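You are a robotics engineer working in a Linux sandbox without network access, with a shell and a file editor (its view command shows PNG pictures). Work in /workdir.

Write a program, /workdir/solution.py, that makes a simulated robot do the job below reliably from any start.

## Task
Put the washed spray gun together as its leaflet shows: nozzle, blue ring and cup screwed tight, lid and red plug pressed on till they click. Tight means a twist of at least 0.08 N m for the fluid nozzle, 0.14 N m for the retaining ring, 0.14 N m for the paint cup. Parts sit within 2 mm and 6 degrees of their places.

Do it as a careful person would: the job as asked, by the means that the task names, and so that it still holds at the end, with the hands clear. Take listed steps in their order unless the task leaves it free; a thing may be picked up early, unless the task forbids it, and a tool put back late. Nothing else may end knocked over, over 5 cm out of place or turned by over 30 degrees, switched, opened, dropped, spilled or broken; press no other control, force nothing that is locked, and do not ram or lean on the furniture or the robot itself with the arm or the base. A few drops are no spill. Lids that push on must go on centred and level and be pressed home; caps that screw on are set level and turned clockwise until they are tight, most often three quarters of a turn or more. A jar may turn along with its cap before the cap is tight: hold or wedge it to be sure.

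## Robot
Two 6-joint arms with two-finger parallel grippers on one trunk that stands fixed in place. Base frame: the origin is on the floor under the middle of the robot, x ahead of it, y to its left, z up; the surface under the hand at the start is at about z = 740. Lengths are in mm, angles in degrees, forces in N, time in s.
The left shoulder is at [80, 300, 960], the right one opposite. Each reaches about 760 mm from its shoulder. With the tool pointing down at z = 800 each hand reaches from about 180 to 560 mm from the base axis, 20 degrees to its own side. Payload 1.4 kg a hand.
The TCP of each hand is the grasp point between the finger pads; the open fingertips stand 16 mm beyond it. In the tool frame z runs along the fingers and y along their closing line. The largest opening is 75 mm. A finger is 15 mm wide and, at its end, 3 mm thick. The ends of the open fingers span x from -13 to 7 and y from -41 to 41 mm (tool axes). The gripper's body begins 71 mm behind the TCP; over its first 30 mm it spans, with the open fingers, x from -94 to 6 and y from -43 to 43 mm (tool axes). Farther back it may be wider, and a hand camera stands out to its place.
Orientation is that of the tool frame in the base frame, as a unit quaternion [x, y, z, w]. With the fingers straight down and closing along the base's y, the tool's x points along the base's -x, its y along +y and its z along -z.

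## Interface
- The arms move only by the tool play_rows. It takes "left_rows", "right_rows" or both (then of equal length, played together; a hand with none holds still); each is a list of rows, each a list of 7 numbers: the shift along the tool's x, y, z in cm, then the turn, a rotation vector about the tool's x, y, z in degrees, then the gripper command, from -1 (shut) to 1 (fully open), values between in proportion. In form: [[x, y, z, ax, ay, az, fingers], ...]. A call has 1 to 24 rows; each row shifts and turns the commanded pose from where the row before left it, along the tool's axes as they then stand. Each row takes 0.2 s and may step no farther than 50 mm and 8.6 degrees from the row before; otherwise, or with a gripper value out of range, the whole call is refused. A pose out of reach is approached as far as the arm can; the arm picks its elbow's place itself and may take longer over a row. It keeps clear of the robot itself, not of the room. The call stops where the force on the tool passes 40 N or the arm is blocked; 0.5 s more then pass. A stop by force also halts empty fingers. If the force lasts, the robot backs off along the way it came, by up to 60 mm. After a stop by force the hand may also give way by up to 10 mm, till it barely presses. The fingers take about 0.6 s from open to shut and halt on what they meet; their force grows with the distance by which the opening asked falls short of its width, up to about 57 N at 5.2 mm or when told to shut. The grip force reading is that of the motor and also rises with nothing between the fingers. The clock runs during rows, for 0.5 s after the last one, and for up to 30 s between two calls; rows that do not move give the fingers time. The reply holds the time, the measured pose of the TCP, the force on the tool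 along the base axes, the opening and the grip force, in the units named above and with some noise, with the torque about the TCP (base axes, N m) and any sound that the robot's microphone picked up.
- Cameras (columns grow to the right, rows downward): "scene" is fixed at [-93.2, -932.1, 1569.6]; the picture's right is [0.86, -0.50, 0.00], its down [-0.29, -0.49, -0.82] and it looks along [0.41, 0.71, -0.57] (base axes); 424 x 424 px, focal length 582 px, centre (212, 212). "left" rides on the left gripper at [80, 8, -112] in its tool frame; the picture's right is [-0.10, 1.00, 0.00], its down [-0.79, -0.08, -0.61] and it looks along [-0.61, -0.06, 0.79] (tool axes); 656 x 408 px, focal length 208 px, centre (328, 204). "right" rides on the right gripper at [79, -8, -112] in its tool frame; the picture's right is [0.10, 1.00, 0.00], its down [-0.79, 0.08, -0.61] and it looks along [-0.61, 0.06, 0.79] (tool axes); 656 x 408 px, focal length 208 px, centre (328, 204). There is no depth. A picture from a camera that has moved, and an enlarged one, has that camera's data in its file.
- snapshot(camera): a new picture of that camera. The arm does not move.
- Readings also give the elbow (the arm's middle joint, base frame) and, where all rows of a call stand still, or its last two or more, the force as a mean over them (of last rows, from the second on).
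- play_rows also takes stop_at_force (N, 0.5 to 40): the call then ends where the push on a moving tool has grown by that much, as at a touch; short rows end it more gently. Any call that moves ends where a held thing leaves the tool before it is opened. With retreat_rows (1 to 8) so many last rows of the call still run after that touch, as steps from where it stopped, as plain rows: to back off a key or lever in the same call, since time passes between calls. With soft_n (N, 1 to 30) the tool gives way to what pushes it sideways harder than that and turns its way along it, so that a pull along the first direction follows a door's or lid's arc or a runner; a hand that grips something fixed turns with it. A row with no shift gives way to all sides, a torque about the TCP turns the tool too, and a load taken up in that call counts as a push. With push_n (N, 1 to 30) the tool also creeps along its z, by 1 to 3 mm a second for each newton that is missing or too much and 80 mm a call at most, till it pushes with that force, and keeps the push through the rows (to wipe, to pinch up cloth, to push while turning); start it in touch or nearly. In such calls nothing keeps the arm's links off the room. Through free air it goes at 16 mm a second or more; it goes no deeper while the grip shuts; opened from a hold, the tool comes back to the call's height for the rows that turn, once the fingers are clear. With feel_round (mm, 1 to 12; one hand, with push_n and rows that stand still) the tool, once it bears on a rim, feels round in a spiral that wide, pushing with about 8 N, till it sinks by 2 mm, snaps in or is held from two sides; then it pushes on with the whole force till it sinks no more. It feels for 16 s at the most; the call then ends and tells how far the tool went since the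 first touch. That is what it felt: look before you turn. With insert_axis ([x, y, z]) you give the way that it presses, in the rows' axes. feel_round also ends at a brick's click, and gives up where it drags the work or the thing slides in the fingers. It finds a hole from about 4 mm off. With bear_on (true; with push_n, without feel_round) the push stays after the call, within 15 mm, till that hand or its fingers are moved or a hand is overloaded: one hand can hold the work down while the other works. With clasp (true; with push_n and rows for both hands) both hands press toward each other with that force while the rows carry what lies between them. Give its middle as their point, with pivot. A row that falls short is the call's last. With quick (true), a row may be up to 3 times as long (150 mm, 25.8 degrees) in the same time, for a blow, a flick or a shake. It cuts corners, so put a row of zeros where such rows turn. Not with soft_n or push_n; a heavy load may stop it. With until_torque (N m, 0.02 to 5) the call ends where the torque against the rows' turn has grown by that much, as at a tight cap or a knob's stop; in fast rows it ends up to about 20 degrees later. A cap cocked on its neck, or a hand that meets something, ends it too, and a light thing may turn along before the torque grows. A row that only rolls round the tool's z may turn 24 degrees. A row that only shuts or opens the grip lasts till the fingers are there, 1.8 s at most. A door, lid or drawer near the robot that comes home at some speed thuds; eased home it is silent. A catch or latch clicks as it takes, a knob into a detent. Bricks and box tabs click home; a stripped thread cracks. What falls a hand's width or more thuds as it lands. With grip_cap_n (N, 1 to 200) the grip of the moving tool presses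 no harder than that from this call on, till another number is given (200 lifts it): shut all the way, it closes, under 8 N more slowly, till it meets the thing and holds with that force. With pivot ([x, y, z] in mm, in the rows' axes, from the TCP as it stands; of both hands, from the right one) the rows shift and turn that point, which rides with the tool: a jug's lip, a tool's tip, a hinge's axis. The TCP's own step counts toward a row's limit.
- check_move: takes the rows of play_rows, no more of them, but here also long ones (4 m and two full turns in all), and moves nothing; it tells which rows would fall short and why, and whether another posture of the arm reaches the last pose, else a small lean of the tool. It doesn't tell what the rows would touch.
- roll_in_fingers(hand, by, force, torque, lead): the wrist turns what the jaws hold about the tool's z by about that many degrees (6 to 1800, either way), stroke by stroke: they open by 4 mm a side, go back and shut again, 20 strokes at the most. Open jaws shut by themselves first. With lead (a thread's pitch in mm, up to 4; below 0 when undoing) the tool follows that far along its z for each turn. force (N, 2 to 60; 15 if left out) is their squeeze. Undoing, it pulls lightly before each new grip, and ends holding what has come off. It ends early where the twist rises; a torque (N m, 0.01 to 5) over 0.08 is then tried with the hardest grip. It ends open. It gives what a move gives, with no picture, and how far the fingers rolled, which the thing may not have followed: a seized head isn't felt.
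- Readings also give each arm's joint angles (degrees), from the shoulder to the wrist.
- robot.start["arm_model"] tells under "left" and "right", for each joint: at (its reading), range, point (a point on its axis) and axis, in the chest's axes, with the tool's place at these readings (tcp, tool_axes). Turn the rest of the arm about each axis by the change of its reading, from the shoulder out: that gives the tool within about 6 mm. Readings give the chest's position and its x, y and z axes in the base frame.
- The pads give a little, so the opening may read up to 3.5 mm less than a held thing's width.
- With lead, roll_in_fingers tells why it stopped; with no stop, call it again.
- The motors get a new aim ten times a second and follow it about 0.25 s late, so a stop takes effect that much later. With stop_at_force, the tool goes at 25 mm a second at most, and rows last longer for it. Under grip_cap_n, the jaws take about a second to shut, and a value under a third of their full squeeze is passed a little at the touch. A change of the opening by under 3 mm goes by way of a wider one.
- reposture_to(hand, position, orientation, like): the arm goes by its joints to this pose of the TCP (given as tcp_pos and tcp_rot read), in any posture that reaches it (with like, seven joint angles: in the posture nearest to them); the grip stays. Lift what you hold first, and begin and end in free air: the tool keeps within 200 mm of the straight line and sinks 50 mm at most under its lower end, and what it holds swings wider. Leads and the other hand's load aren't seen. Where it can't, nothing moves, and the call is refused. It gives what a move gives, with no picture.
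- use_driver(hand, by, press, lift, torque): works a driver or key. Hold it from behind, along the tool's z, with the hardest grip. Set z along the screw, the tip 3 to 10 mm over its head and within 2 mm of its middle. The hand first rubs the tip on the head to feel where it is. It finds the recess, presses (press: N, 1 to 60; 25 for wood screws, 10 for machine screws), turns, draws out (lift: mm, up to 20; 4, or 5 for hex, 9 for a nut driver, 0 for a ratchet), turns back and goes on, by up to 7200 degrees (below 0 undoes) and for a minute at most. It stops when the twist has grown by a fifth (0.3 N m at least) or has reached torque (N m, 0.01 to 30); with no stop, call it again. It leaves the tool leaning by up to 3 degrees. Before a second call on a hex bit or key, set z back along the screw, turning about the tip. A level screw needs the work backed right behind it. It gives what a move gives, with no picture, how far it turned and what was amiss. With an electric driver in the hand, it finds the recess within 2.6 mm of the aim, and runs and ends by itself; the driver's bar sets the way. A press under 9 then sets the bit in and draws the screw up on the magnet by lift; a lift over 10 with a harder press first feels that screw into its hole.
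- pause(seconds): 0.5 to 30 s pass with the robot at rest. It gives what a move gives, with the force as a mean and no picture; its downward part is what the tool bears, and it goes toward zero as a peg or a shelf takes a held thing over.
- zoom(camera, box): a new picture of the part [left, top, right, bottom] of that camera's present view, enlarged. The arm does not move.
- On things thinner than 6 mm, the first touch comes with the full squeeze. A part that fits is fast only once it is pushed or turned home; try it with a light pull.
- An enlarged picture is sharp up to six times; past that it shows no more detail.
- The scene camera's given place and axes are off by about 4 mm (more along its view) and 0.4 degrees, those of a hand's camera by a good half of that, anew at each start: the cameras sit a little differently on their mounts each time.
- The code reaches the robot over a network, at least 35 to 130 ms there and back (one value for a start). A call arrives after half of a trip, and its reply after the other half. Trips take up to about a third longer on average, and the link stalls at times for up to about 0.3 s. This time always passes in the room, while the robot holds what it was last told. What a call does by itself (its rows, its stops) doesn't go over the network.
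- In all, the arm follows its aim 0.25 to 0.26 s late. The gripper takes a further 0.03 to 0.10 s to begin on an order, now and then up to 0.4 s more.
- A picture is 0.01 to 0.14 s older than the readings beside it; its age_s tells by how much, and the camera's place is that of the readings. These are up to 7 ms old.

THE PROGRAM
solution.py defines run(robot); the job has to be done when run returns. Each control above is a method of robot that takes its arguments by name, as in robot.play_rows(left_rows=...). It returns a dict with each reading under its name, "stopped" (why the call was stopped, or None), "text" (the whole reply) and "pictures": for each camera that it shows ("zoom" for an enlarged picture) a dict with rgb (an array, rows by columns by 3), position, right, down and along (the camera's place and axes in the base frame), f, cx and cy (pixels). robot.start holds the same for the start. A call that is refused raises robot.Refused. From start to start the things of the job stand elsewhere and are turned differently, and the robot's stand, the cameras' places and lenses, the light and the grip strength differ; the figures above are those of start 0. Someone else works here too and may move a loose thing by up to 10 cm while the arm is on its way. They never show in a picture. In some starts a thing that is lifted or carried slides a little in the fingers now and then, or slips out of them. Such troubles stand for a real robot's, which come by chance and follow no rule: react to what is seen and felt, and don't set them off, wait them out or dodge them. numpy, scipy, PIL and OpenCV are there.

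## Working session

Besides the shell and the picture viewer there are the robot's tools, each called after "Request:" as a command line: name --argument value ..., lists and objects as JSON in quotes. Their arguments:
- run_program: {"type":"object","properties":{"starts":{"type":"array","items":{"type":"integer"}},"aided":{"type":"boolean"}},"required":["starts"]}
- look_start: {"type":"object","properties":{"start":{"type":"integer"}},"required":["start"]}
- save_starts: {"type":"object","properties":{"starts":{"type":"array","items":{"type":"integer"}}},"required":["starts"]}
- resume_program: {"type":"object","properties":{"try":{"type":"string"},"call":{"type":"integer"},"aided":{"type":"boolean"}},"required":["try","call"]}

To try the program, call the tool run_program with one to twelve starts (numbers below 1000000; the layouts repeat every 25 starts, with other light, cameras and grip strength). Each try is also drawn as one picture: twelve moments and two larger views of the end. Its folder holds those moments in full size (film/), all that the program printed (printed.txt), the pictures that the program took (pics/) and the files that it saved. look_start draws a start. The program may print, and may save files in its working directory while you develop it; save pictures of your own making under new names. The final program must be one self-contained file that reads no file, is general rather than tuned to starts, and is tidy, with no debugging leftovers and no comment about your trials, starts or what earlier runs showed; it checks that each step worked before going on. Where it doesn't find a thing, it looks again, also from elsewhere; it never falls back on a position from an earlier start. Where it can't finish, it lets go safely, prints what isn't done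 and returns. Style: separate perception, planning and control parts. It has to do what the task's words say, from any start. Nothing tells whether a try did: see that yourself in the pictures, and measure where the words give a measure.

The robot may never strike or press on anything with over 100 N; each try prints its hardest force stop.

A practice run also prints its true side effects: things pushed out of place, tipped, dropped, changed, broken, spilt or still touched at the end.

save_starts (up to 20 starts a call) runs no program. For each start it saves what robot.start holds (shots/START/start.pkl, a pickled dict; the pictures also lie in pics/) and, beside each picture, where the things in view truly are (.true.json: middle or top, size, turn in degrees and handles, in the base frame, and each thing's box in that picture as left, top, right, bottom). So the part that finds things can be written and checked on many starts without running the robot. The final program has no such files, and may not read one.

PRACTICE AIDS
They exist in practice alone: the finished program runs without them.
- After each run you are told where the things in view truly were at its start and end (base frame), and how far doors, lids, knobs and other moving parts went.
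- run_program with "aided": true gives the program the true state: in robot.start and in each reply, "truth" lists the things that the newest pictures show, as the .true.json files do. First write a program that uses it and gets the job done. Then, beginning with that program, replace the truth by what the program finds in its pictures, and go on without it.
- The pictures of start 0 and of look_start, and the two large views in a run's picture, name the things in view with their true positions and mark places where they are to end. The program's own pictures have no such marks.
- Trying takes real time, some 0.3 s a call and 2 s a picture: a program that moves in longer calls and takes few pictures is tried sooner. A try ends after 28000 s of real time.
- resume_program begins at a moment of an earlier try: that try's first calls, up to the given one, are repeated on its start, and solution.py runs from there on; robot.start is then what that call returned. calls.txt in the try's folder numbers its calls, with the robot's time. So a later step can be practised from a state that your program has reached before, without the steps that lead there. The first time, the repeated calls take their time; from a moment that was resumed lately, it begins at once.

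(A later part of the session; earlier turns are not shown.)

```bash
cd /workdir && cat src/o_fitter.py
```

```text
# =====================================================================================
# Control: fitting a part
# =====================================================================================

class Fitter:
    """One hand's work on one part, from the table to its seat on the gun."""
    HARD_GRIP = 45.0
    THREAD_TURNS = 3.0

    def __init__(self, mover, scout, bench, part):
        self.mover, self.scout, self.bench, self.part = mover, scout, bench, part
        self.arm, self.grasp = mover.nearest_first(self.seat)[0], None
        self.tried = []         # the tool's pose in each grasp so far
        self.origin = None      # the grasp as it was made on the table
        self.at_gun = False     # whether the hand has brought the part over its place
        self.turned = 0.0       # how far the part has been screwed on

    @property
    def holds(self):
        return self.arm.load is not None

    @property
    def seat(self):
        return self.bench.over_place(self.part, self.part.seat)

    @property
    def hover(self):
        """A height at which the part is well clear of the gun."""
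        return self.bench.stack(self.part.place, self.part.name).shape.top + 22

    def planner(self, arm):
        return Planner(arm, self.bench.obstacles(self.part.name), self.tried)

    # ---- taking

    def way_to_gun(self, body):
        """A hand and its grasp, with which the part can be taken from there to the gun; or None."""
        bench, part = self.bench, PARTS[self.part.name]
        self.part = part = replace(part, pinch=max(part.pinch, bench.table + 1 - body.lowest))
        yaw = bearing(bench.gun.R[:, 0]) if part.lined_up else None
        for arm, gap in itertools.product(self.mover.nearest_first(body.middle), (FINGER_GAP, 3.5)):
            if grasp := self.planner(arm).fitting_grasp(part, body, self.seat, self.hover - part.seat, yaw, gap):
                return arm, grasp
        return None

    def way_to_move(self, body):
        """A hand, its grasp, and that grasp at a handier place, if possible one from which the part can be taken to the gun; or None."""
        first = None
        for gap, arm in itertools.product((FINGER_GAP, 3.5, 2.0), self.mover.nearest_first(body.middle)):
            planner, spots = self.planner(arm), free_spots(self.bench, self.part.name, arm.chain.shoulder)
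            for grasp in itertools.islice(planner.moving_grasps(self.part, body, gap), 3):
                for place in itertools.islice(planner.new_places(grasp, spots), 7):
                    first = first or (arm, grasp, place)
                    if self.way_to_gun(place.body):
                        return arm, grasp, place
        return first

    def bars(self, name):
        """Whether this part, once it is on the gun, will leave the hands too little room to take that loose one."""
        bench, shape, body = self.bench, self.part.shape, self.bench.loose[name]
        if name == self.part.name or self.part.seat + shape.top < self.hover + 10 or np.hypot(*(body.middle - self.seat)[:2]) > 150:
            return False
        obstacles = bench.obstacles(name) + [replace(body_obstacle(Body(shape, upright(self.seat))), pad=8.0)]
        return not any(any(Planner(arm, obstacles).moving_grasps(PARTS[name], body, FINGER_GAP)) for arm in self.mover.arms)

    def move_aside(self):
        """Lays the loose part down in a handier place."""
        move = self.way_to_move(self.bench.loose[self.part.name])
        if move is None:
            raise Trouble("no hand can take it")
        self.pick(*move[:2])
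        self.lay_down(move[2])
        if not self.scout.find_again(self.part.name):
            raise Trouble("it is not where it was laid")

    def reach_down(self, goal, lift):
        """Brings the open fingers from free air round the part."""
        self.arm.go_line(goal.shifted(lift))
        self.arm.feel_way(goal.shifted(unit(lift) * 3))
        if np.linalg.norm(self.arm.settle(goal, across=0.8)) > 3:
            raise Trouble(f"the fingers do not get round the {self.part.name}")

    def spot(self, span):
        """The loose part as the hand sees it now; as it was last seen, if it is hidden from there."""
        body = self.bench.loose[self.part.name]
        if in_sight(self.arm.wide_view(), load_points(body), self.bench.bodies(self.part.name)).mean() < 0.5:
            return body
        fit = self.scout.spot(self.arm.picture_of(body.middle, body.shape.reach + span + 4), self.part, body, span)
        if fit is None:
            raise Trouble(f"the {self.part.name} is not where it was")
        self.bench.loose[self.part.name] = fit.body
        return fit.body

    def pick(self, arm, grasp):
        self.arm, self.grasp = arm, grasp
        self.tried.append(grasp.pose)
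        self.mover.rest(self.mover.other(arm))
        arm.set_opening(grasp.opening)
        self.mover.travel(arm, grasp.pose.shifted(grasp.lift))
        self.reach_down(grasp.on(self.spot(8)), grasp.lift)
        body = self.spot(2)
        arm.settle(grasp.on(body), across=0.8)
        arm.take(replace(self.part, width=grasp.width), body)
        del self.bench.loose[self.part.name]
        self.origin = replace(grasp, pose=arm.tool)
        arm.feel_way(arm.raised(16) if in_holder(self.part, body, self.bench.table) else arm.tool.shifted(16 * unit(grasp.lift) + UP))
        arm.go_line(self.origin.pose.shifted(grasp.lift + UP * 16), 60)

    def lay_down(self, place):
        """Leaves the held part on the table, about as this grasp has it."""
        arm, above = self.arm, place.pose.shifted(UP * min(place.lift[2] / 2, 20))
        arm.model.trim, self.at_gun = np.zeros(3), False
        self.mover.travel(arm, place.pose.shifted(place.lift))
        arm.go_line(above, 40)
        arm.settle(above, across=1.0, height=2.0)
        arm.touch_down(place.pose.shifted(-4 * UP))
        self.bench.loose[self.part.name] = straightened(arm.held)
        arm.set_opening(place.opening)
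        arm.go_line(arm.tool.shifted(place.lift), 40)

    def put_away(self):
        """Leaves the held part where it was taken from, or else at a free spot."""
        spots = free_spots(self.bench, self.part.name, self.arm.chain.shoulder)
        place = self.origin or next(self.planner(self.arm).new_places(self.grasp, spots), None)
        if place is None:
            raise Trouble(f"there is no place for the {self.part.name}")
        self.lay_down(place)

    def abandon(self):
        """Lowers the held part onto whatever is below it, and lets go."""
        arm = self.arm
        for _ in range(3):
            arm.go_line(arm.tool.shifted(UP * (self.bench.table - arm.held.lowest)), 25, free=False, stop_at_force=8)
        arm.set_opening(self.grasp.opening)
        arm.lift(40)

    def grip_fitted(self):
        """Takes hold of the part where it stands on the gun."""
        _, low, high = self.reach_fitted()
        body = self.bench.fitted[self.part.name]
        self.arm.take(self.part, body)
        self.grasp = Grasp(body, self.arm.tool, self.part.width, self.part.width + 2 * FINGER_GAP, 50 * UP, (low + high) / 2, (low, high))
        self.origin = None

    def take_off(self):
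        """Takes the part from the gun again."""
        if self.turned:
            self.strokes(self.turned + 60)
        self.grip_fitted()
        if self.part.fit == "press":
            self.arm.squeeze(self.HARD_GRIP)
        self.arm.go_line(self.arm.raised(self.hover - 16 - self.height), 15, free=False, stop_at_force=25)
        if self.height < self.part.rest + 5:
            self.withdraw()
            raise Trouble(f"the {self.part.name} does not come off")
        del self.bench.fitted[self.part.name]
        self.turned, self.at_gun = 0.0, True

    # ---- setting on

    def holding(self, height):
        """The tool's pose in which the held part stands upright at this height over its place."""
        tool, held = self.arm.tool, self.arm.held
        level = swing(held.axis, UP)
        tool = tool.turned(level, held.pose.p)
        heading = self.grasp.put
        if self.part.lined_up:
            wanted = tool_heading(tool) + self.bench.out_of_line(held.turned(level))
            heading = np.clip(heading + wrap(wanted - heading, 180), *self.grasp.span)
        tool = tool.turned(UP * wrap(heading - tool_heading(tool)), held.pose.p)
        return tool.shifted(self.bench.over_place(self.part, height) - held.pose.p)

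    @property
    def height(self):
        return self.bench.bearings(self.part, self.arm.held)[1] + self.arm.give

    def bring(self):
        self.mover.travel(self.arm, self.holding(self.hover))
        self.scout.post_watcher(self.arm, self.bench.over_place(self.part, self.hover - 22))
        self.scout.find_held(self.arm, self.part)
        self.at_gun = True
        self.arm.settle(self.holding(self.hover - 16), self.arm.load.pose.p, across=1.0, height=2.0)

    def line_up(self, height):
        """Holds the part over its place till the cameras agree that it is."""
        for _ in range(3):
            self.arm.settle(self.holding(height), self.arm.load.pose.p)
            self.scout.find_held(self.arm, self.part)
            aside, _, tilt = self.bench.bearings(self.part, self.arm.held)
            if aside < 1.3 and tilt < 2:
                return

    def lower(self):
        """Lowers the part to where it rests, feeling round where it meets a rim."""
        part = self.part
        for _ in range(3):
            self.arm.touch_down(self.holding(part.rest - 2.5 * (part.pinch > 0)))
            jam = self.height
            if jam < part.rest + min(3.2, 0.55 * (part.entry - part.rest)):
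                return
            self.arm.feel_in(8 if part.fit == "press" else 5)
            if self.height > jam - 1.5:
                return

    def set_on(self):
        """Gets the held part down to where it rests on the gun."""
        arm, part = self.arm, self.part
        for _ in range(3):
            self.line_up(part.entry + 3)
            self.lower()
            self.scout.find_held(arm, part)
            _, reached, tilt = self.bench.bearings(part, arm.held)
            if reached < part.rest + 2.2 and tilt < 5 and not arm.thudded:
                return
            arm.go_line(arm.raised(self.hover - 16 - reached), 20, free=False, stop_at_force=20)
            if arm.thudded:
                raise Trouble("something has fallen")
            self.scout.find_held(arm, part)
        raise Trouble(f"the {part.name} does not go on")

    def press_home(self):
        """Presses till the part clicks, and eases off without ever pulling."""
        arm, top = self.arm, self.arm.tool
        arm.squeeze(self.HARD_GRIP)
        depth = max(arm.force[2], 0) / 2
        while not arm.clicked and arm.force[2] < 28 and depth < 25:
            depth += 2
            arm.follow([top.shifted(-UP * depth)], free=False, rest=2)
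        while arm.force[2] > 13 and depth > 0:
            depth -= 1.5
            arm.follow([top.shifted(-UP * depth)], free=False)

    def withdraw(self):
        """Opens the fingers and lifts them off the gun."""
        arm = self.arm
        arm.set_opening(self.part.width + 2 * FINGER_GAP)
        stack = self.bench.stack(self.part.place)
        arm.lift(stack.pose.p[2] + stack.shape.top + 20 - arm.tool.out(FINGER_CORNER)[2])

    def note_fitted(self, height, yaw):
        """Notes the part as standing upright on the gun."""
        place = self.bench.over_place(self.part, np.clip(height, self.part.seat, self.part.rest))
        self.bench.fitted[self.part.name] = Body(self.part.shape, upright(place, yaw))
        self.at_gun = False

    def let_go(self, height):
        """Leaves the held part on the gun, where it should now stand at this height."""
        self.note_fitted(height, self.arm.held.yaw)
        self.withdraw()

    def put_on(self):
        """Gets the held part onto the gun, and lets go of it."""
        part = self.part
        self.bring()
        self.arm.clicked = self.arm.thudded = False
        self.set_on()
        if part.fit == "press":
            self.press_home()
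        else:
            self.arm.ease_off()
        if part.fit == "screw":
            self.start_thread()
        self.let_go(part.rest if part.fit == "screw" else part.seat)

    def fasten(self):
        """Screws the part tight, or presses it again if it has not clicked. Returns whether it is fast."""
        if self.part.fit == "screw":
            return self.strokes(-5 * 360)
        if self.part.fit == "press" and not self.arm.clicked:
            self.grip_fitted()
            self.press_home()
            self.let_go(self.part.seat)
        return self.part.fit == "set" or self.arm.clicked

    # ---- turning

    def start_thread(self):
        """The first stroke, in the grip that brought the part."""
        self.mover.rest(self.mover.other(self.arm))
        start = self.holding(self.part.rest - 1.5)
        self.arm.go_round(start, self.arm.held.pose.p, self.grasp.span[0] - tool_heading(start), free=False, until_torque=self.part.torque)
        self.turned = max(tool_heading(start) - tool_heading(self.arm.tool), 0.0)
        self.arm.ease_off()

    def reach_fitted(self):
        """Brings the open fingers of the hand that can best turn the fitted part round it.

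        Returns the lean of that hand, and the lowest and highest heading that it can have.
        """
        bench, part = self.bench, self.part
        lift = UP * (bench.stack(part.place).shape.top + 20 - part.seat - part.pinch)
        for arm in self.mover.nearest_first(self.seat):
            if turning := self.planner(arm).best_turning(part, self.seat, lift[2]):
                break
        else:
            raise Trouble(f"there is no room to turn the {part.name}")
        self.arm, (lean, low, high) = arm, turning
        self.mover.rest(self.mover.other(arm))
        arm.set_opening(part.width + 2 * FINGER_GAP)
        self.mover.travel(arm, grasp_pose(part, self.seat, (low + high) / 2, lean).shifted(lift))
        bench.fitted[part.name] = body = self.look()
        if bench.bearings(part, body)[1] < part.rest + 2:
            self.note_fitted(bench.bearings(part, body)[1], body.yaw)
        self.mover.rest(self.mover.other(arm))
        foot, middle = bench.fitted[part.name].pose.p, (low + high) / 2
        self.reach_down(grasp_pose(part, foot, middle + part.by_flats * wrap(body.yaw - middle, 60), lean), lift + self.seat - foot)
        return turning

    def strokes(self, angle):
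        """Turns the part where it stands on the gun by this angle (clockwise if negative), stroke by stroke.

        Ends early where a screwed part resists in two strokes running, and returns whether it did.
        """
        lean, low, high = self.reach_fitted()
        arm, part = self.arm, self.part
        way, end, resisted = np.sign(angle), tool_heading(arm.tool), 0
        while angle * way > 0.5 and resisted < 2:
            body = self.bench.fitted[part.name]
            stroke = min(angle * way, high - low)
            start = (low + high) / 2 - way * stroke / 2
            start += part.by_flats * way * ((way * (body.yaw - start) + 5) % 60 - 5)
            pose = grasp_pose(part, body.pose.p, start, lean)
            arm.go_round(grasp_pose(part, body.pose.p, end, lean), body.pose.p, start - end, step=8)
            arm.settle(pose, across=1.0, height=1.2)
            asked = np.clip(start + way * stroke, low, high) - start
            turned, resists = self.stroke(pose, body, asked, gently=resisted > 0)
            resisted = (resisted + 1 if abs(turned) < 30 else 1) if resists else 0
            angle, end = angle - (way * max(way * turned, 20) if part.fit == "screw" else angle), start + turned
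        self.withdraw()
        self.mover.travel(arm, arm.tool.turned(UP * ((low + high) / 2 - tool_heading(arm.tool)), self.seat))
        return resisted == 2

    def stroke(self, pose, body, angle, gently):
        """Grips the part in this pose, turns it and lets go. Returns how far the hand turned, and whether the part resisted."""
        arm, part = self.arm, self.part
        screwed, height = part.fit == "screw", self.bench.bearings(part, body)[1]
        lead = screwed * (part.rest - part.seat) / self.THREAD_TURNS / 360
        arm.grip_part(part, self.HARD_GRIP if screwed else part.squeeze)
        before = tool_heading(arm.tool)
        stopped = arm.go_round(pose, body.pose.p, angle, -lead * angle, step=3 if gently else 6, free=False,
                               until_torque=(part.torque or 0.3) * (2 if angle > 0 else 1))
        turned = wrap(tool_heading(arm.tool) - before)
        self.turned = max(self.turned - screwed * turned, 0.0)
        arm.set_opening(part.width + 2 * FINGER_GAP)
        self.note_fitted(height + lead * turned, tool_heading(arm.tool) if part.by_flats else body.yaw + turned)
        return turned, "torque" in (stopped or "")

    # ---- checking

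    def look(self, good=lambda body: True):
        """The part as it stands on the gun; seen from another side too, if it seems amiss."""
        seen = None
        for apart in (60, 40, 80):
            seen = self.scout.find_fitted(self.arm, self.part, apart) or seen
            if seen and good(seen):
                break
        if seen is None:
            raise Missing(self.part.name)
        return seen

    def sits(self, body):
        part = self.part
        aside, height, tilt = self.bench.bearings(part, body)
        proud = 0.9 * (part.rest - part.seat) if part.fit == "press" else 1.7
        return aside < 2.6 and -1.7 < height - part.seat < proud and tilt < 4.5

    def is_seated(self):
        part, body = self.part, self.look(self.sits)
        self.bench.fitted[part.name] = body
        if self.sits(body):
            loosely = part.fit == "set" and self.bench.bearings(part, body)[0] > 0.8
            self.bench.fitted[part.name] = Body(part.shape, upright([*(body.pose.p if loosely else self.seat)[:2], self.seat[2]], body.yaw))
        return self.sits(body)
```

```bash
cd /workdir && cat src/p_job.py src/h_bench.py src/e_parts.py dev/rec.py
```

```text
# =====================================================================================
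# The job
# =====================================================================================

class Job:
    def __init__(self, robot):
        self.bench = Bench(table=740.0)
        self.mover = Mover(robot, self.bench)
        self.scout = Scout(self.mover, self.bench)
        self.mishaps = (Trouble, robot.Refused, ValueError)
        self.done = []

    def fitter(self, name):
        return Fitter(self.mover, self.scout, self.bench, PARTS[name])

    @property
    def to_do(self):
        return [name for name in PARTS if name not in self.done]

    def carry_out(self):
        for attempt in range(4):
            if not self.bench.places:
                self.try_to("look over the bench", self.scout.survey, attempt)
        for _ in range(len(PARTS) + 4):     # a part that has come off again is fitted anew
            if not (self.bench.places and self.to_do and self.fit(self.to_do[0])):
                break
        if self.to_do:
            print("Not fitted:", ", ".join(self.to_do))
        else:
            self.try_to("line up the air cap", self.line_up_cap, 3.5)
        self.try_to("take the hands away", self.clear_hands)

    def fit(self, name):
        """Fits a part, after moving aside those that it would bar. Returns whether the job can go on."""
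        fitter = self.fitter(name)
        for other in list(filter(fitter.bars, self.bench.loose)):
            self.keep_trying("move", self.make_way, self.fitter(other), 3)
        self.keep_trying("fit", self.mount, fitter, 8)
        return self.to_do[:1] != [name]

    def try_to(self, what, step, *arguments):
        """Returns whether the step worked, and says why if not."""
        try:
            step(*arguments)
            return True
        except self.mishaps as mishap:
            print(f"Could not {what}: {mishap}")
            return False

    def keep_trying(self, verb, step, fitter, attempts):
        """Tries a step with the fitter's part till it works, or an earlier part has to be done again. Ends with the hand empty."""
        name, done = fitter.part.name, list(self.done)
        for attempt in range(attempts):
            if self.done != done or self.try_to(f"{verb} the {name}", step, fitter, attempt):
                break
            self.try_to("get clear", self.recover, fitter, attempt % 2 or attempt == attempts - 1)
        if fitter.holds:
            self.try_to(f"set the {name} down", fitter.abandon)

    def make_way(self, fitter, attempt):
        if fitter.holds:
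            raise Trouble("the hand is not free")
        self.locate(fitter, attempt)
        fitter.move_aside()

    def mount(self, fitter, attempt):
        """Takes the part from wherever it is to its seat."""
        name = fitter.part.name
        if not fitter.holds and name not in self.bench.fitted:
            self.fetch(fitter, attempt)
        if fitter.holds:
            fitter.put_on()
        try:
            if name == "ring":
                self.line_up_cap(2.0)
            if not (fitter.fasten() and fitter.is_seated()):
                fitter.take_off()
                raise Trouble("it did not get to its seat")
            if name in ("air cap", "ring"):
                self.line_up_cap(2.0)
        except Missing as missing:
            if missing.name == name:
                del self.bench.fitted[name]
            raise
        self.done.append(name)

    def locate(self, fitter, attempt):
        """Sees to it that a loose part and those near it are where the bench has them."""
        bench, name = self.bench, fitter.part.name
        if name not in bench.loose or not self.scout.all_in_place(bench.loose[name].pose.p):
            self.scout.survey(attempt)
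        if name not in bench.loose:
            fitter.at_gun = True
            raise Trouble("it is not to be seen")

    def fetch(self, fitter, attempt):
        """Gets the part into a hand. One that no hand can take to the gun as it rests is laid elsewhere first."""
        self.locate(fitter, attempt)
        for _ in range(4):
            if way := fitter.way_to_gun(self.bench.loose[fitter.part.name]):
                return fitter.pick(*way)
            fitter.move_aside()
        raise Trouble("no hand can take it to the gun")

    def line_up_cap(self, within):
        """Turns the air cap till its horns are in line with the gun."""
        fitter = self.fitter("air cap")
        fitter.part = replace(fitter.part, pinch=14)
        for _ in range(5):
            self.scout.face_gun(fitter.arm, fitter.seat)
            if not fitter.is_seated():
                raise Trouble("the air cap is not seated")
            angle = self.bench.out_of_line(self.bench.fitted["air cap"])
            if abs(angle) < within:
                return
            fitter.strokes(angle)
            within += 0.4
        raise Trouble("the air cap does not stay in line")

    def clear_hands(self):
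        for arm in self.mover.arms:
            if self.mover.planner(arm).clearance(arm.q) < 10 or arm.grip == -1:
                arm.set_opening(arm.opening + 10)
                arm.lift(40)
        for arm in self.mover.arms:
            self.mover.rest(arm)

    def recover(self, fitter, afresh):
        """After some trouble: gets the hands into free air, and forgets what may no longer be so. afresh: a held part is put away."""
        arm, part, at_gun = fitter.arm, fitter.part, fitter.at_gun
        if fitter.holds:
            if self.mover.planner(arm).clearance(arm.q) < 10:
                arm.lift(25, 20)
            self.mover.rest(self.mover.other(arm))
            if fitter.grasp.span and not afresh and not arm.thudded:
                return
            fitter.put_away()
        self.bench.loose.pop(part.name, None)
        if fitter.at_gun:       # it may have fallen onto its place
            fitter.note_fitted(part.rest, 0.0)
            self.clear_hands()
            self.scout.face_gun(arm, fitter.seat)
            if not self.scout.find_fitted(arm, part, surely=True):
                del self.bench.fitted[part.name]
        self.clear_hands()
        beneath = [name for name in self.done if PARTS[name].place == part.place]
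        if at_gun and beneath and part.name not in self.bench.fitted:
            self.check_again(beneath[-1])

    def check_again(self, name):
        """Takes a part off the list of those done, if it no longer sits as it should."""
        fitter = self.fitter(name)
        self.scout.face_gun(fitter.arm, fitter.seat)
        try:
            if fitter.is_seated():
                return
        except Missing:
            del self.bench.fitted[name]
        self.done.remove(name)


def run(robot):
    Job(robot).carry_out()


# =====================================================================================
# Perception: what is known of the bench
# =====================================================================================

class Bench:
    def __init__(self, table):
        self.table = table      # its height
        self.palettes = {}      # of each hand's camera
        self.places = {}        # the gun's head and inlet
        self.loose = {}         # parts on the table
        self.fitted = {}        # parts on the gun
        self.holders = {}       # of the parts that came in one
        self.unknown = []       # things that were taken for parts, but are not to be made out
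        self.boards, self.clutter = [], []

    @property
    def gun(self):
        """The frame at the top of the head, with x toward the handle."""
        head, inlet = (self.places[name].pose.p for name in ("head", "inlet"))
        return upright(head, bearing(head - inlet))

    def over_place(self, part, height):
        return self.places[part.place].pose.p + height * UP

    def stack(self, place, without=None):
        """A place on the gun with the parts that are on it."""
        base = self.places[place]
        on_it = [body for name, body in self.fitted.items() if PARTS[name].place == place and name != without]
        return Body(Stack([Body(b.shape, base.pose.inverse() @ b.pose) for b in [base] + on_it]), base.pose)

    def bearings(self, part, body):
        """How far a body is aside of the part's place, how high over it, and how much it is tilted."""
        offset = body.pose.p - self.over_place(part, 0)
        return np.hypot(*offset[:2]), offset[2], body.tilt

    def out_of_line(self, body):
        """The turn that would bring a body in line with the gun."""
        return wrap(bearing(self.gun.R[:, 0]) - body.yaw, 180)

    def bodies(self, without=None):
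        return [body for name, body in {**self.loose, **self.fitted}.items() if name != without]

    def things(self, without=None):
        """All that stands on the table, as obstacles."""
        gun = gun_obstacles(self.gun) if self.places else []
        return gun + self.boards + self.clutter + [body_obstacle(b) for b in self.bodies(without) + self.unknown + list(self.holders.values())]

    def obstacles(self, without=None):
        return [block(upright([0, 0, self.table]), (200, 1500), (-1500, 1500), (-60, 0))] + self.things(without)


# =====================================================================================
# The spray gun and its parts
# =====================================================================================

def hexagon_edges(across_flats, height):
    """Edges of a hexagonal prism with two of its corners on the x axis."""
    angles = np.radians(np.arange(0, 420, 60))
    corners = np.c_[np.cos(angles), np.sin(angles)] * across_flats / np.sqrt(3)
    level = [[[*corners[i], z], [*corners[i + 1], z]] for i in range(6) for z in (0, height)]
    return np.array(level + [[[*corner, 0], [*corner, height]] for corner in corners[:6]])


def horn_edges(foot, top, half_width, low, high):
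    """Edges of two horns on the x axis; foot and top are their spans along it."""
    edges = []
    for s in (1, -1):
        for y in (half_width, -half_width):
            edges += [[(s * a, y, low), (s * b, y, high)] for a, b in zip(foot, top)]
            edges.append([(s * x, y, high) for x in top])
        edges += [[(s * x, half_width, high), (s * x, -half_width, high)] for x in top]
    return np.array(edges, float)


@dataclass
class Blob:
    """The bulk of a thing as it looks from afar: a drum or tube of one colour."""
    colour: str
    radius: float
    low: float
    high: float
    hole: float = 0.0


# The two places on the gun that take parts; heights count from their tops.
HEAD = Shape([(0, -43), (14, -43), (18, -34.8), (18, -22.5), (16.8, -20.7), (7, -20.7), (7, -9.5), (5.8, -8.1), (3.7, -8.1), (3.7, -2), (3, 0), (0, 0)],
             rims=(2, 3, 4, 7, 10), plain=(1, 8))
INLET = Shape([(0, -30.5), (10.5, -30.5), (10.5, -12.2), (6.9, -12.2), (6.9, -2), (6.2, 0), (5.1, 0), (4.6, -0.5), (4.6, -14), (0, -14)],
              rims=(1, 2, 5, 6))
HEAD_BLOB, INLET_BLOB = Blob("steel", 15, -70, -18), Blob("yellow", 8, -32, -6)
HEAD_HEIGHT = 181.0                 # of the gun on its stand
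INLET_FROM_HEAD = (85.0, -52.5)     # how far aside and how much higher


@dataclass(eq=False)
class Part:
    """A loose part. Heights on it count from its lowest point, heights on the gun from the top of its place."""
    name: str
    shape: Shape
    blob: Blob
    place: str
    width: float        # where the fingers take it
    pinch: float        # the height of the fingers' lowest corner on it
    squeeze: float      # N
    entry: float        # where it first meets what it goes on or into
    rest: float         # how far it can be lowered
    seat: float         # where it ends
    fit: str = "set"    # set, screw or press
    torque: float = 0.0                 # N m; well over what makes it tight, since friction blurs the reading
    holder: tuple = ()                  # how high it stands in its holder, and the height of that holder
    side: Blob = None                   # its blob when it has fallen over, if that is another
    flat: bool = False                  # whether it always lands on a face, and has two that are alike

    @property
    def feet(self):
        """The heights above the table at which it may stand."""
        return [*self.holder[:1], 0.0]

    @property
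    def looks(self):
        """Its blobs, each with a height above the table for its foot: standing, and fallen over."""
        side = self.side or self.blob
        return [(self.blob, foot) for foot in self.feet] + [(side, self.shape.radius - (side.low + side.high) / 2)] * (not self.flat)

    @property
    def highest_pinch(self):
        corners = self.shape.profile
        return max(self.pinch, corners[corners[:, 0] > self.width / 2 - 0.3, 1].max() - 4.5)

    @property
    def by_flats(self):
        return self.shape.period == 60

    @property
    def lined_up(self):
        """Whether it has to stand in line with the gun."""
        return self.shape.period == 180


PARTS = {part.name: part for part in (      # in the leaflet's order
    Part("gasket", Shape([(7.3, 0), (16.5, 0), (16.5, 3.6), (16.3, 3.8), (8.1, 3.8), (7.3, 3.2)], rims=(1, 3, 4)),
         Blob("white", 15, 0, 4, hole=8), "head", width=33, pinch=-2.5, squeeze=8, entry=-8, rest=-17.5, seat=-20.7,
         holder=(16, 8), flat=True),
    Part("baffle", Shape([(7.5, 0), (16.5, 0), (16.5, 8.2), (16.1, 8.6), (8, 8.6), (7.5, 8.1)], rims=(1, 3, 4)),
         Blob("black", 15, 0, 8), "head", width=33, pinch=1.8, squeeze=15, entry=-8, rest=-16.7, seat=-16.7, flat=True),
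    Part("nozzle", Shape([(3.9, 0), (9.4, 0), (9.4, 10), (8.5, 10), (8.5, 12), (1.25, 20.2), (1.25, 22.4), (0, 22.4), (0, 9), (3.9, 9)],
                         rims=(0, 3, 6), lines=hexagon_edges(19, 10), period=60, plain=(1,)),
         Blob("steel", 8, 2, 14), "head", width=19, pinch=2.5, squeeze=20, entry=0, rest=-5, seat=-8.1,
         fit="screw", torque=0.3),
    Part("air cap", Shape([(2.1, 0), (16.5, 0), (16.5, 4), (14.4, 4), (14.4, 20.2), (11.8, 24), (2.1, 24)], rims=(1, 2, 5, 6), soft=(4,),
                          lines=horn_edges((7.5, 13.4), (10.9, 13.2), 3.4, 24, 34.3), period=180,
                          blocks=(((8.3, -3.4, 24), (13.2, 3.4, 34.3)), ((-13.2, -3.4, 24), (-8.3, 3.4, 34.3)))),
         Blob("yellow", 13, 2, 25), "head", width=28.6, pinch=6, squeeze=15, entry=4, rest=-8.1, seat=-8.1),
    Part("ring", Shape([(18.5, 0), (21.2, 0), (22, 2.2), (22, 18.1), (19.35, 24), (14.8, 24), (14.8, 20.4), (18.5, 20.4)], rims=(0, 4, 5), soft=(1, 2, 3, 6)),
         Blob("blue", 20, 2, 22), "head", width=44, pinch=4, squeeze=20, entry=6, rest=-20.6, seat=-24.4, fit="screw", torque=0.42),
    Part("filter", Shape([(0, 0), (2.9, 0), (4.25, 2.4), (4.25, 11), (6, 11), (6, 26), (4.3, 28), (0, 28)], rims=(4, 6), soft=(1, 2)),
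         Blob("yellow", 5, 12, 27), "inlet", width=12, pinch=14, squeeze=10, entry=0, rest=-11, seat=-11, holder=(11, 22)),
    # The outside of the standing cup mirrors the table, so its blob is its dark mouth.
    Part("cup", Shape([(9, 0), (11, 0), (11, 14.3), (25, 32.3), (25, 85), (23.3, 85), (23.3, 32.3), (9, 14.3)], rims=(0, 1, 4, 5), soft=(3,)),
         Blob("black", 21, 82, 86), "inlet", width=50, pinch=45, squeeze=40, entry=0, rest=-8.6, seat=-12.2,
         fit="screw", torque=0.42, holder=(8, 22), side=Blob("steel", 36, 35, 65)),
    Part("strainer", Shape([(0, 0), (20, 0), (21.5, 2), (21.5, 12), (25, 12), (25, 21), (18.9, 21), (18.9, 2), (0, 2)], rims=(2, 4, 5, 6)),
         Blob("green", 24, 8, 20, hole=17), "inlet", width=50, pinch=13.5, squeeze=12, entry=72.8, rest=60.8, seat=60.8),
    Part("lid", Shape([(25.5, 0), (28.5, 0), (28.5, 15.9), (26, 18.5), (7, 18.5), (7, 22), (3.9, 22), (3, 21), (3, 15), (25.5, 15)],
                      rims=(1, 2, 3, 4, 5, 6)),
         Blob("black", 26, 0, 17), "inlet", width=57, pinch=3, squeeze=25, entry=81.8, rest=67.8, seat=66.4, fit="press"),
    Part("plug", Shape([(0, 0), (1.8, 0), (2.9, 1.5), (2.9, 6), (6.85, 6), (6.85, 16.7), (5.5, 18.1), (0, 18.1)], rims=(4, 6), soft=(2,)),
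         Blob("red", 6, 7, 17), "inlet", width=14, pinch=8, squeeze=20, entry=88.4, rest=83.4, seat=82.4, fit="press", holder=(6, 12)),
)}

import os,pickle,glob,traceback,time,functools
from PIL import Image
np.set_printoptions(precision=2,suppress=True,linewidth=250)
LOG=[];VIEWS=[];BASE=[0];SHOTS=[];DEPTH=[0];CUR={};LF=[None]
def log(*a):
    if LF[0] is None: LF[0]=open('log.txt','w')
    print('%4d'%(BASE[0]+len(LOG))+' '*DEPTH[0],*a,file=LF[0],flush=True)
class Rec:
    def __init__(s,robot,start=None): s.r=robot; s.start=start or robot.start; s.Refused=robot.Refused; s.truth=robot.start.get('truth')
    def __getattr__(s,n):
        f=getattr(s.r,n)
        def g(**k):
            o=f(**k)
            LOG.append((n,k,{a:b for a,b in o.items() if a!='pictures'}))
            if 'truth' in o: s.truth=o['truth']
            if 'left the tool' in o.get('text',''): log('EVENT slip',[tr(n) for n in PARTS if n not in CUR['J'].done][:1])
            for l in o.get('text','').split('\n'):
                if l and not l.startswith(('t:','left_','right_','chest','picture','zoom','taken')) and 'allow a turn' not in l and 'first touch' not in l and 'cx and cy' not in l and 'taken' not in l: log('   >>',l[:160].replace('; the commanded pose is now the measured one',''))
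            return o
        return g
_pic=Arm.picture
def _picture(s,box=None):
    v=_pic(s,box); v.call=BASE[0]+len(LOG); VIEWS.append(v)
    for o in VIEWS[:-45]: o.rgb=None
    return v
Arm.picture=_picture
def SHAPES(): return {**{n:p.shape for n,p in PARTS.items()},'head':HEAD,'inlet':INLET}
def sname(sh): return next((n for n,s in SHAPES().items() if s is sh),None)
def plain(o):
    if isinstance(o,Shape): return ('S',sname(o),o.profile)
    if type(o).__name__ in ('Pose','Body','Obstacle','Grasp','Palette','Bench','Stack'): return ('O',type(o).__name__,{k:plain(v) for k,v in vars(o).items()})
    if isinstance(o,dict): return {k:plain(v) for k,v in o.items()}
    if isinstance(o,list): return [plain(v) for v in o]
    return o
def unplain(o):
    if isinstance(o,tuple) and o and isinstance(o[0],str):
        if o[0]=='S': return SHAPES()[o[1]] if o[1] else Shape(o[2],rims=())
        if o[0]=='O': c=globals()[o[1]];x=c.__new__(c);vars(x).update(unplain(o[2]));return x
    if isinstance(o,dict): return {k:unplain(v) for k,v in o.items()}
    if isinstance(o,list): return [unplain(v) for v in o]
    return o
def mark(J,tag):
    n=BASE[0]+len(LOG);log('== mark',tag,'call',n,'t',LOG and LOG[-1][2].get('t'),'cpu',round(time.process_time()))
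    st={k:v for k,v in J.mover.arms[0].robot.start.items()}
    st['pictures']={k:{**v,'rgb':np.zeros_like(v['rgb'])} for k,v in st['pictures'].items()}
    import gzip
    if J.scout.first_look and not os.path.exists('first.npz'): np.savez_compressed('first.npz',**{k:np.uint8(np.clip(v,0,1)*255) for k,v in J.scout.first_look.shares.items()})
    pickle.dump(dict(n=n,start=st,anchors=J.scout.anchors,bench=plain(vars(J.bench)),job={k:plain(v) for k,v in vars(J).items() if k not in('bench','mover','scout','mishaps')},arms=[plain({**{k:v for k,v in vars(a).items() if k not in('robot','model','chain')},'params':a.model.params,'stand':a.model.stand,'trim':a.model.trim}) for a in J.mover.arms]),gzip.open(f'mark_{n}.pkl','wb'))
def restore(robot,run,n):
    import gzip
    d=pickle.load(gzip.open(f'/workdir/runs/{run}/mark_{n}.pkl','rb'));BASE[0]=d['n']
    J=Job(Rec(robot,d['start']));vars(J.bench).update(unplain(d['bench']));vars(J).update(unplain(d['job']));J.scout.anchors=d['anchors']
    if os.path.exists(f'/workdir/runs/{run}/first.npz'):
        z=np.load(f'/workdir/runs/{run}/first.npz');v=J.scout.first_look=Volume.__new__(Volume);v.shares={k:np.float32(z[k])/255 for k in z.files};np.savez_compressed('first.npz',**z)
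    for a,v in zip(J.mover.arms,d['arms']):
        v=unplain(v);a.model.params=v.pop('params');a.model.stand=v.pop('stand');a.model.trim=v.pop('trim');vars(a).update(v)
    return J
def show(views,bodies,text=''):
    for v in views:
        im=v.rgb.copy()
        for b,col in zip(bodies,[(255,0,255),(0,255,255)]+[(255,255,0)]*9):
            _,px,_=seen_outline(v,b,1.2,[o for o in bodies if o is not b])
            for p in px: cv2.circle(im,tuple(np.round(p*16).astype(int).tolist()),12,col,-1,cv2.LINE_AA,4)
        im=np.ascontiguousarray(im[::-1,::-1]);cv2.putText(im,f'{v.call} {text}',(4,22),0,.7,(255,255,0),2)
        Image.fromarray(im).save(f'shot{v.call:04d}.jpg',quality=88)
def dump():
    vs=[dict(f=v.f,centre=v.centre,hand=v.hand,q=v.q,slack=v.slack,opening=v.opening,tool=(v.tool.p,v.tool.R),camera=(v.camera.p,v.camera.R),call=v.call,foreign=v.foreign and (v.foreign[0].p,v.foreign[0].R,v.foreign[1])) for v in VIEWS]
    pickle.dump(dict(log=LOG,views=vs,cases=CASES),open('log.pkl','wb'))
CASES=[]
TN={'gasket':'head gasket','baffle':'air baffle','nozzle':'fluid nozzle','air cap':'air cap','ring':'retaining ring','filter':'stick filter','cup':'paint cup','strainer':'paint strainer','lid':'cup lid','plug':'vent plug'}
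def tr(name):
    t=[t for t in CUR['J'].mover.arms[0].robot.truth or [] if TN.get(name)==t['name']]
    return 'TRUE %d %d %d y%d t%d'%(*t[0]['centre'][:2],t[0]['foot_top_z'][0],t[0]['yaw'],t[0]['tilt']) if t else ''
def short(o):
    if isinstance(o,Fit): return f'Fit({short(o.body)} s{o.support:.2f} n{o.count})'
    if isinstance(o,Body): return f'{sname(o.shape)}{o.pose.p} y{o.yaw:.1f} t{angle_between(o.axis,UP):.1f}'
    if isinstance(o,Part): return o.name
    if isinstance(o,Arm): return o.hand
    if isinstance(o,Grasp): return f'Grasp({short(o.body)} take {tool_heading(o.pose):.0f} lean {np.degrees(np.arctan2(o.pose.R[:,2]@level_way(tool_heading(o.pose)),-o.pose.R[2,2])):.0f} open {o.opening} lift {o.lift} put {o.put:.0f} span {np.array(o.span).round()})'
    if isinstance(o,Pose): return f'P{o.p}'
    if isinstance(o,(float,np.floating)): return f'{o:.2f}'
    if isinstance(o,(list,tuple)): return '['+' '.join(short(x) for x in o[:4])+']'
    if isinstance(o,(int,str,bool,np.bool_,np.ndarray,np.integer)) or o is None: return str(o)
    return '_'
def trace(owner,name,after=None,enter=False):
    g=globals();f=g[name] if owner is None else getattr(owner,name,None)
    if f is None: return
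    @functools.wraps(f)
    def w(*a,**k):
        if enter: log(name,*[short(x) for x in a[owner is not None:]]);DEPTH[0]+=1
        try: r=f(*a,**k)
        except Trouble as e: log('!!',name,e);raise
        finally: DEPTH[0]-=enter
        if after:
            t=after(r,*a,**k)
            if t is not None: log(name+':',t)
        return r
    if owner is None: g[name]=w
    else: setattr(owner,name,w)
def rel(part,body):
    b=CUR['J'].bench;return f'{body.pose.p-b.over_place(part,0)} tilt {body.axis[:2]/RAD}'+(f' line {b.out_of_line(body):.1f}' if part.lined_up else '')
def st(F):
    a=F.arm;return (rel(F.part,a.held) if a.load else '')+f' F{a.force} T{a.torque[2]} op{a.opening} '+tr(F.part.name)
def _spot(r,view,palette,part,guess,span,*a):
    show([view],[r.body if r else guess],part.name+(' %.2f'%r.support if r else ' NONE'))
    return f'{part.name} {view.hand} guess {guess.pose.p} -> '+(f'{r.body.pose.p-guess.pose.p} y{r.body.yaw:.0f} s{r.support:.2f} n{r.count} c{CUR.get("c",0):.2f} ' if r else f'NONE ({short(CUR.get("fit"))} c{CUR.get("c",0):.2f}) ')+tr(part.name)
trace(None,'spot_part',_spot)
trace(None,'colour_match',lambda r,*a:CUR.update(c=r))
trace(None,'refine',lambda r,*a,**k:CUR.update(fit=r))
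trace(None,'spot_place',lambda r,views,*a:(show(views,[r.body]),short(r))[1])
trace(None,'anchor',lambda r,view,place,span,*a:f'{view.hand} {r} span {span:.1f} s{CUR["fit"].support:.2f} n{CUR["fit"].count}')
def _relate(r,views,trials,spans,others):
    n=sname(r.body.shape);show(views,[r.body,others[-1]],n+' %.2f'%r.support)
    CASES.append(dict(calls=[v.call for v in views],trials=plain(trials),spans=spans,others=plain(others),out=plain(r.body),truth=tr(n)))
    return f'{n} {rel(PARTS[n],r.body)} moved {r.body.pose.p-trials[0].pose.p} s{r.support:.2f} n{r.count} {tr(n)}'
trace(None,'relate',_relate)
for n in ('survey','find_gun','find_parts','all_in_place'): trace(Scout,n,enter=True)
trace(Scout,'calibrate',lambda r,s,v:f'{len(v)} views table {s.bench.table:.1f} boards {len(s.bench.boards)}')
trace(Scout,'find_parts',lambda r,s,v:'clutter '+' '.join(str(np.r_[o.pose.p[:2],2*np.array(o.half)].astype(int)) for o in s.bench.clutter))
trace(Scout,'aim_camera',lambda r,s,arm,point,*a:f'{arm.hand} {r} heading {bearing(point-arm.wide_view().camera.p):.0f} dist {np.linalg.norm(point-arm.wide_view().camera.p):.0f}')
for n in ('way_to_gun','way_to_move'): trace(Fitter,n,lambda r,F,*a:short(r))
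trace(None,'spot_fallen',lambda r,views,pal,part,place,*a:(show(views,[r.body] if r else [],part.name+' fallen'),f'{part.name} {place} {short(r)} '+(f'h{bearing(r.body.axis):.0f} ' if r else '')+tr(part.name))[1])
trace(Arm,'feel_in',lambda r,a,*x:f'F{a.force}')
for n in ('take_off','lay_down','grip_fitted','pick','bring','set_on','line_up','lower','press_home','start_thread','let_go','strokes','is_seated'): trace(Fitter,n,lambda r,F,*a,**k:short(r)+' '+st(F),enter=n not in('lower','let_go'))
trace(Fitter,'stroke',lambda r,F,pose,body,angle,gently:f'asked {angle:.0f} turned {r[0]:.0f} {r[1]} end F{LOG[-2][2][F.arm.hand+"_force"]} T{LOG[-2][2][F.arm.hand+"_wrist_torque"][2]} op{LOG[-2][2][F.arm.hand+"_opening"]} '+tr(F.part.name)+(' cap '+tr('air cap') if F.part.name=='ring' else ''))
trace(Arm,'take',lambda r,a,part,body:f'op{a.opening} F{a.force}')
trace(Arm,'settle',lambda r,a,*x,**k:None if np.linalg.norm(r)<1.7 else f'miss {r} F{a.force}')
trace(Job,'recover',enter=True);trace(Job,'make_way',enter=True);trace(Fitter,'abandon',enter=True)
trace(Scout,'guesses',lambda r,s,*a:' '.join(f'{n}:'+','.join('%d/%d'%tuple(p[:2]) for p in g) for n,g in r.items()) if s.first_look else None)
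trace(Planner,'best_turning',lambda r,*a:short(r))
_mount=Job.mount
def mount(J,F,*a):
    name=F.part.name
    if not F.holds and name not in J.bench.fitted: mark(J,name)
    log('MOUNT',name,*a);DEPTH[0]=1
    try: return _mount(J,F,*a)
    except Trouble as e: log('!! TROUBLE',name,e);raise
    except Exception: log('!! Error',traceback.format_exc());raise
    finally: DEPTH[0]=0
Job.mount=mount
_init=Job.__init__
def _jinit(J,robot): _init(J,robot);CUR['J']=J
Job.__init__=_jinit
_run=run
def run(robot):
    try:
        if RESUME: restore(robot,*RESUME).carry_out()
        else: _run(Rec(robot))
    except Exception: t=traceback.format_exc();log(t);print(t[-90:])
    log('END cpu',round(time.process_time()),CUR['J'].done);print('done',len(CUR['J'].done));dump()
```

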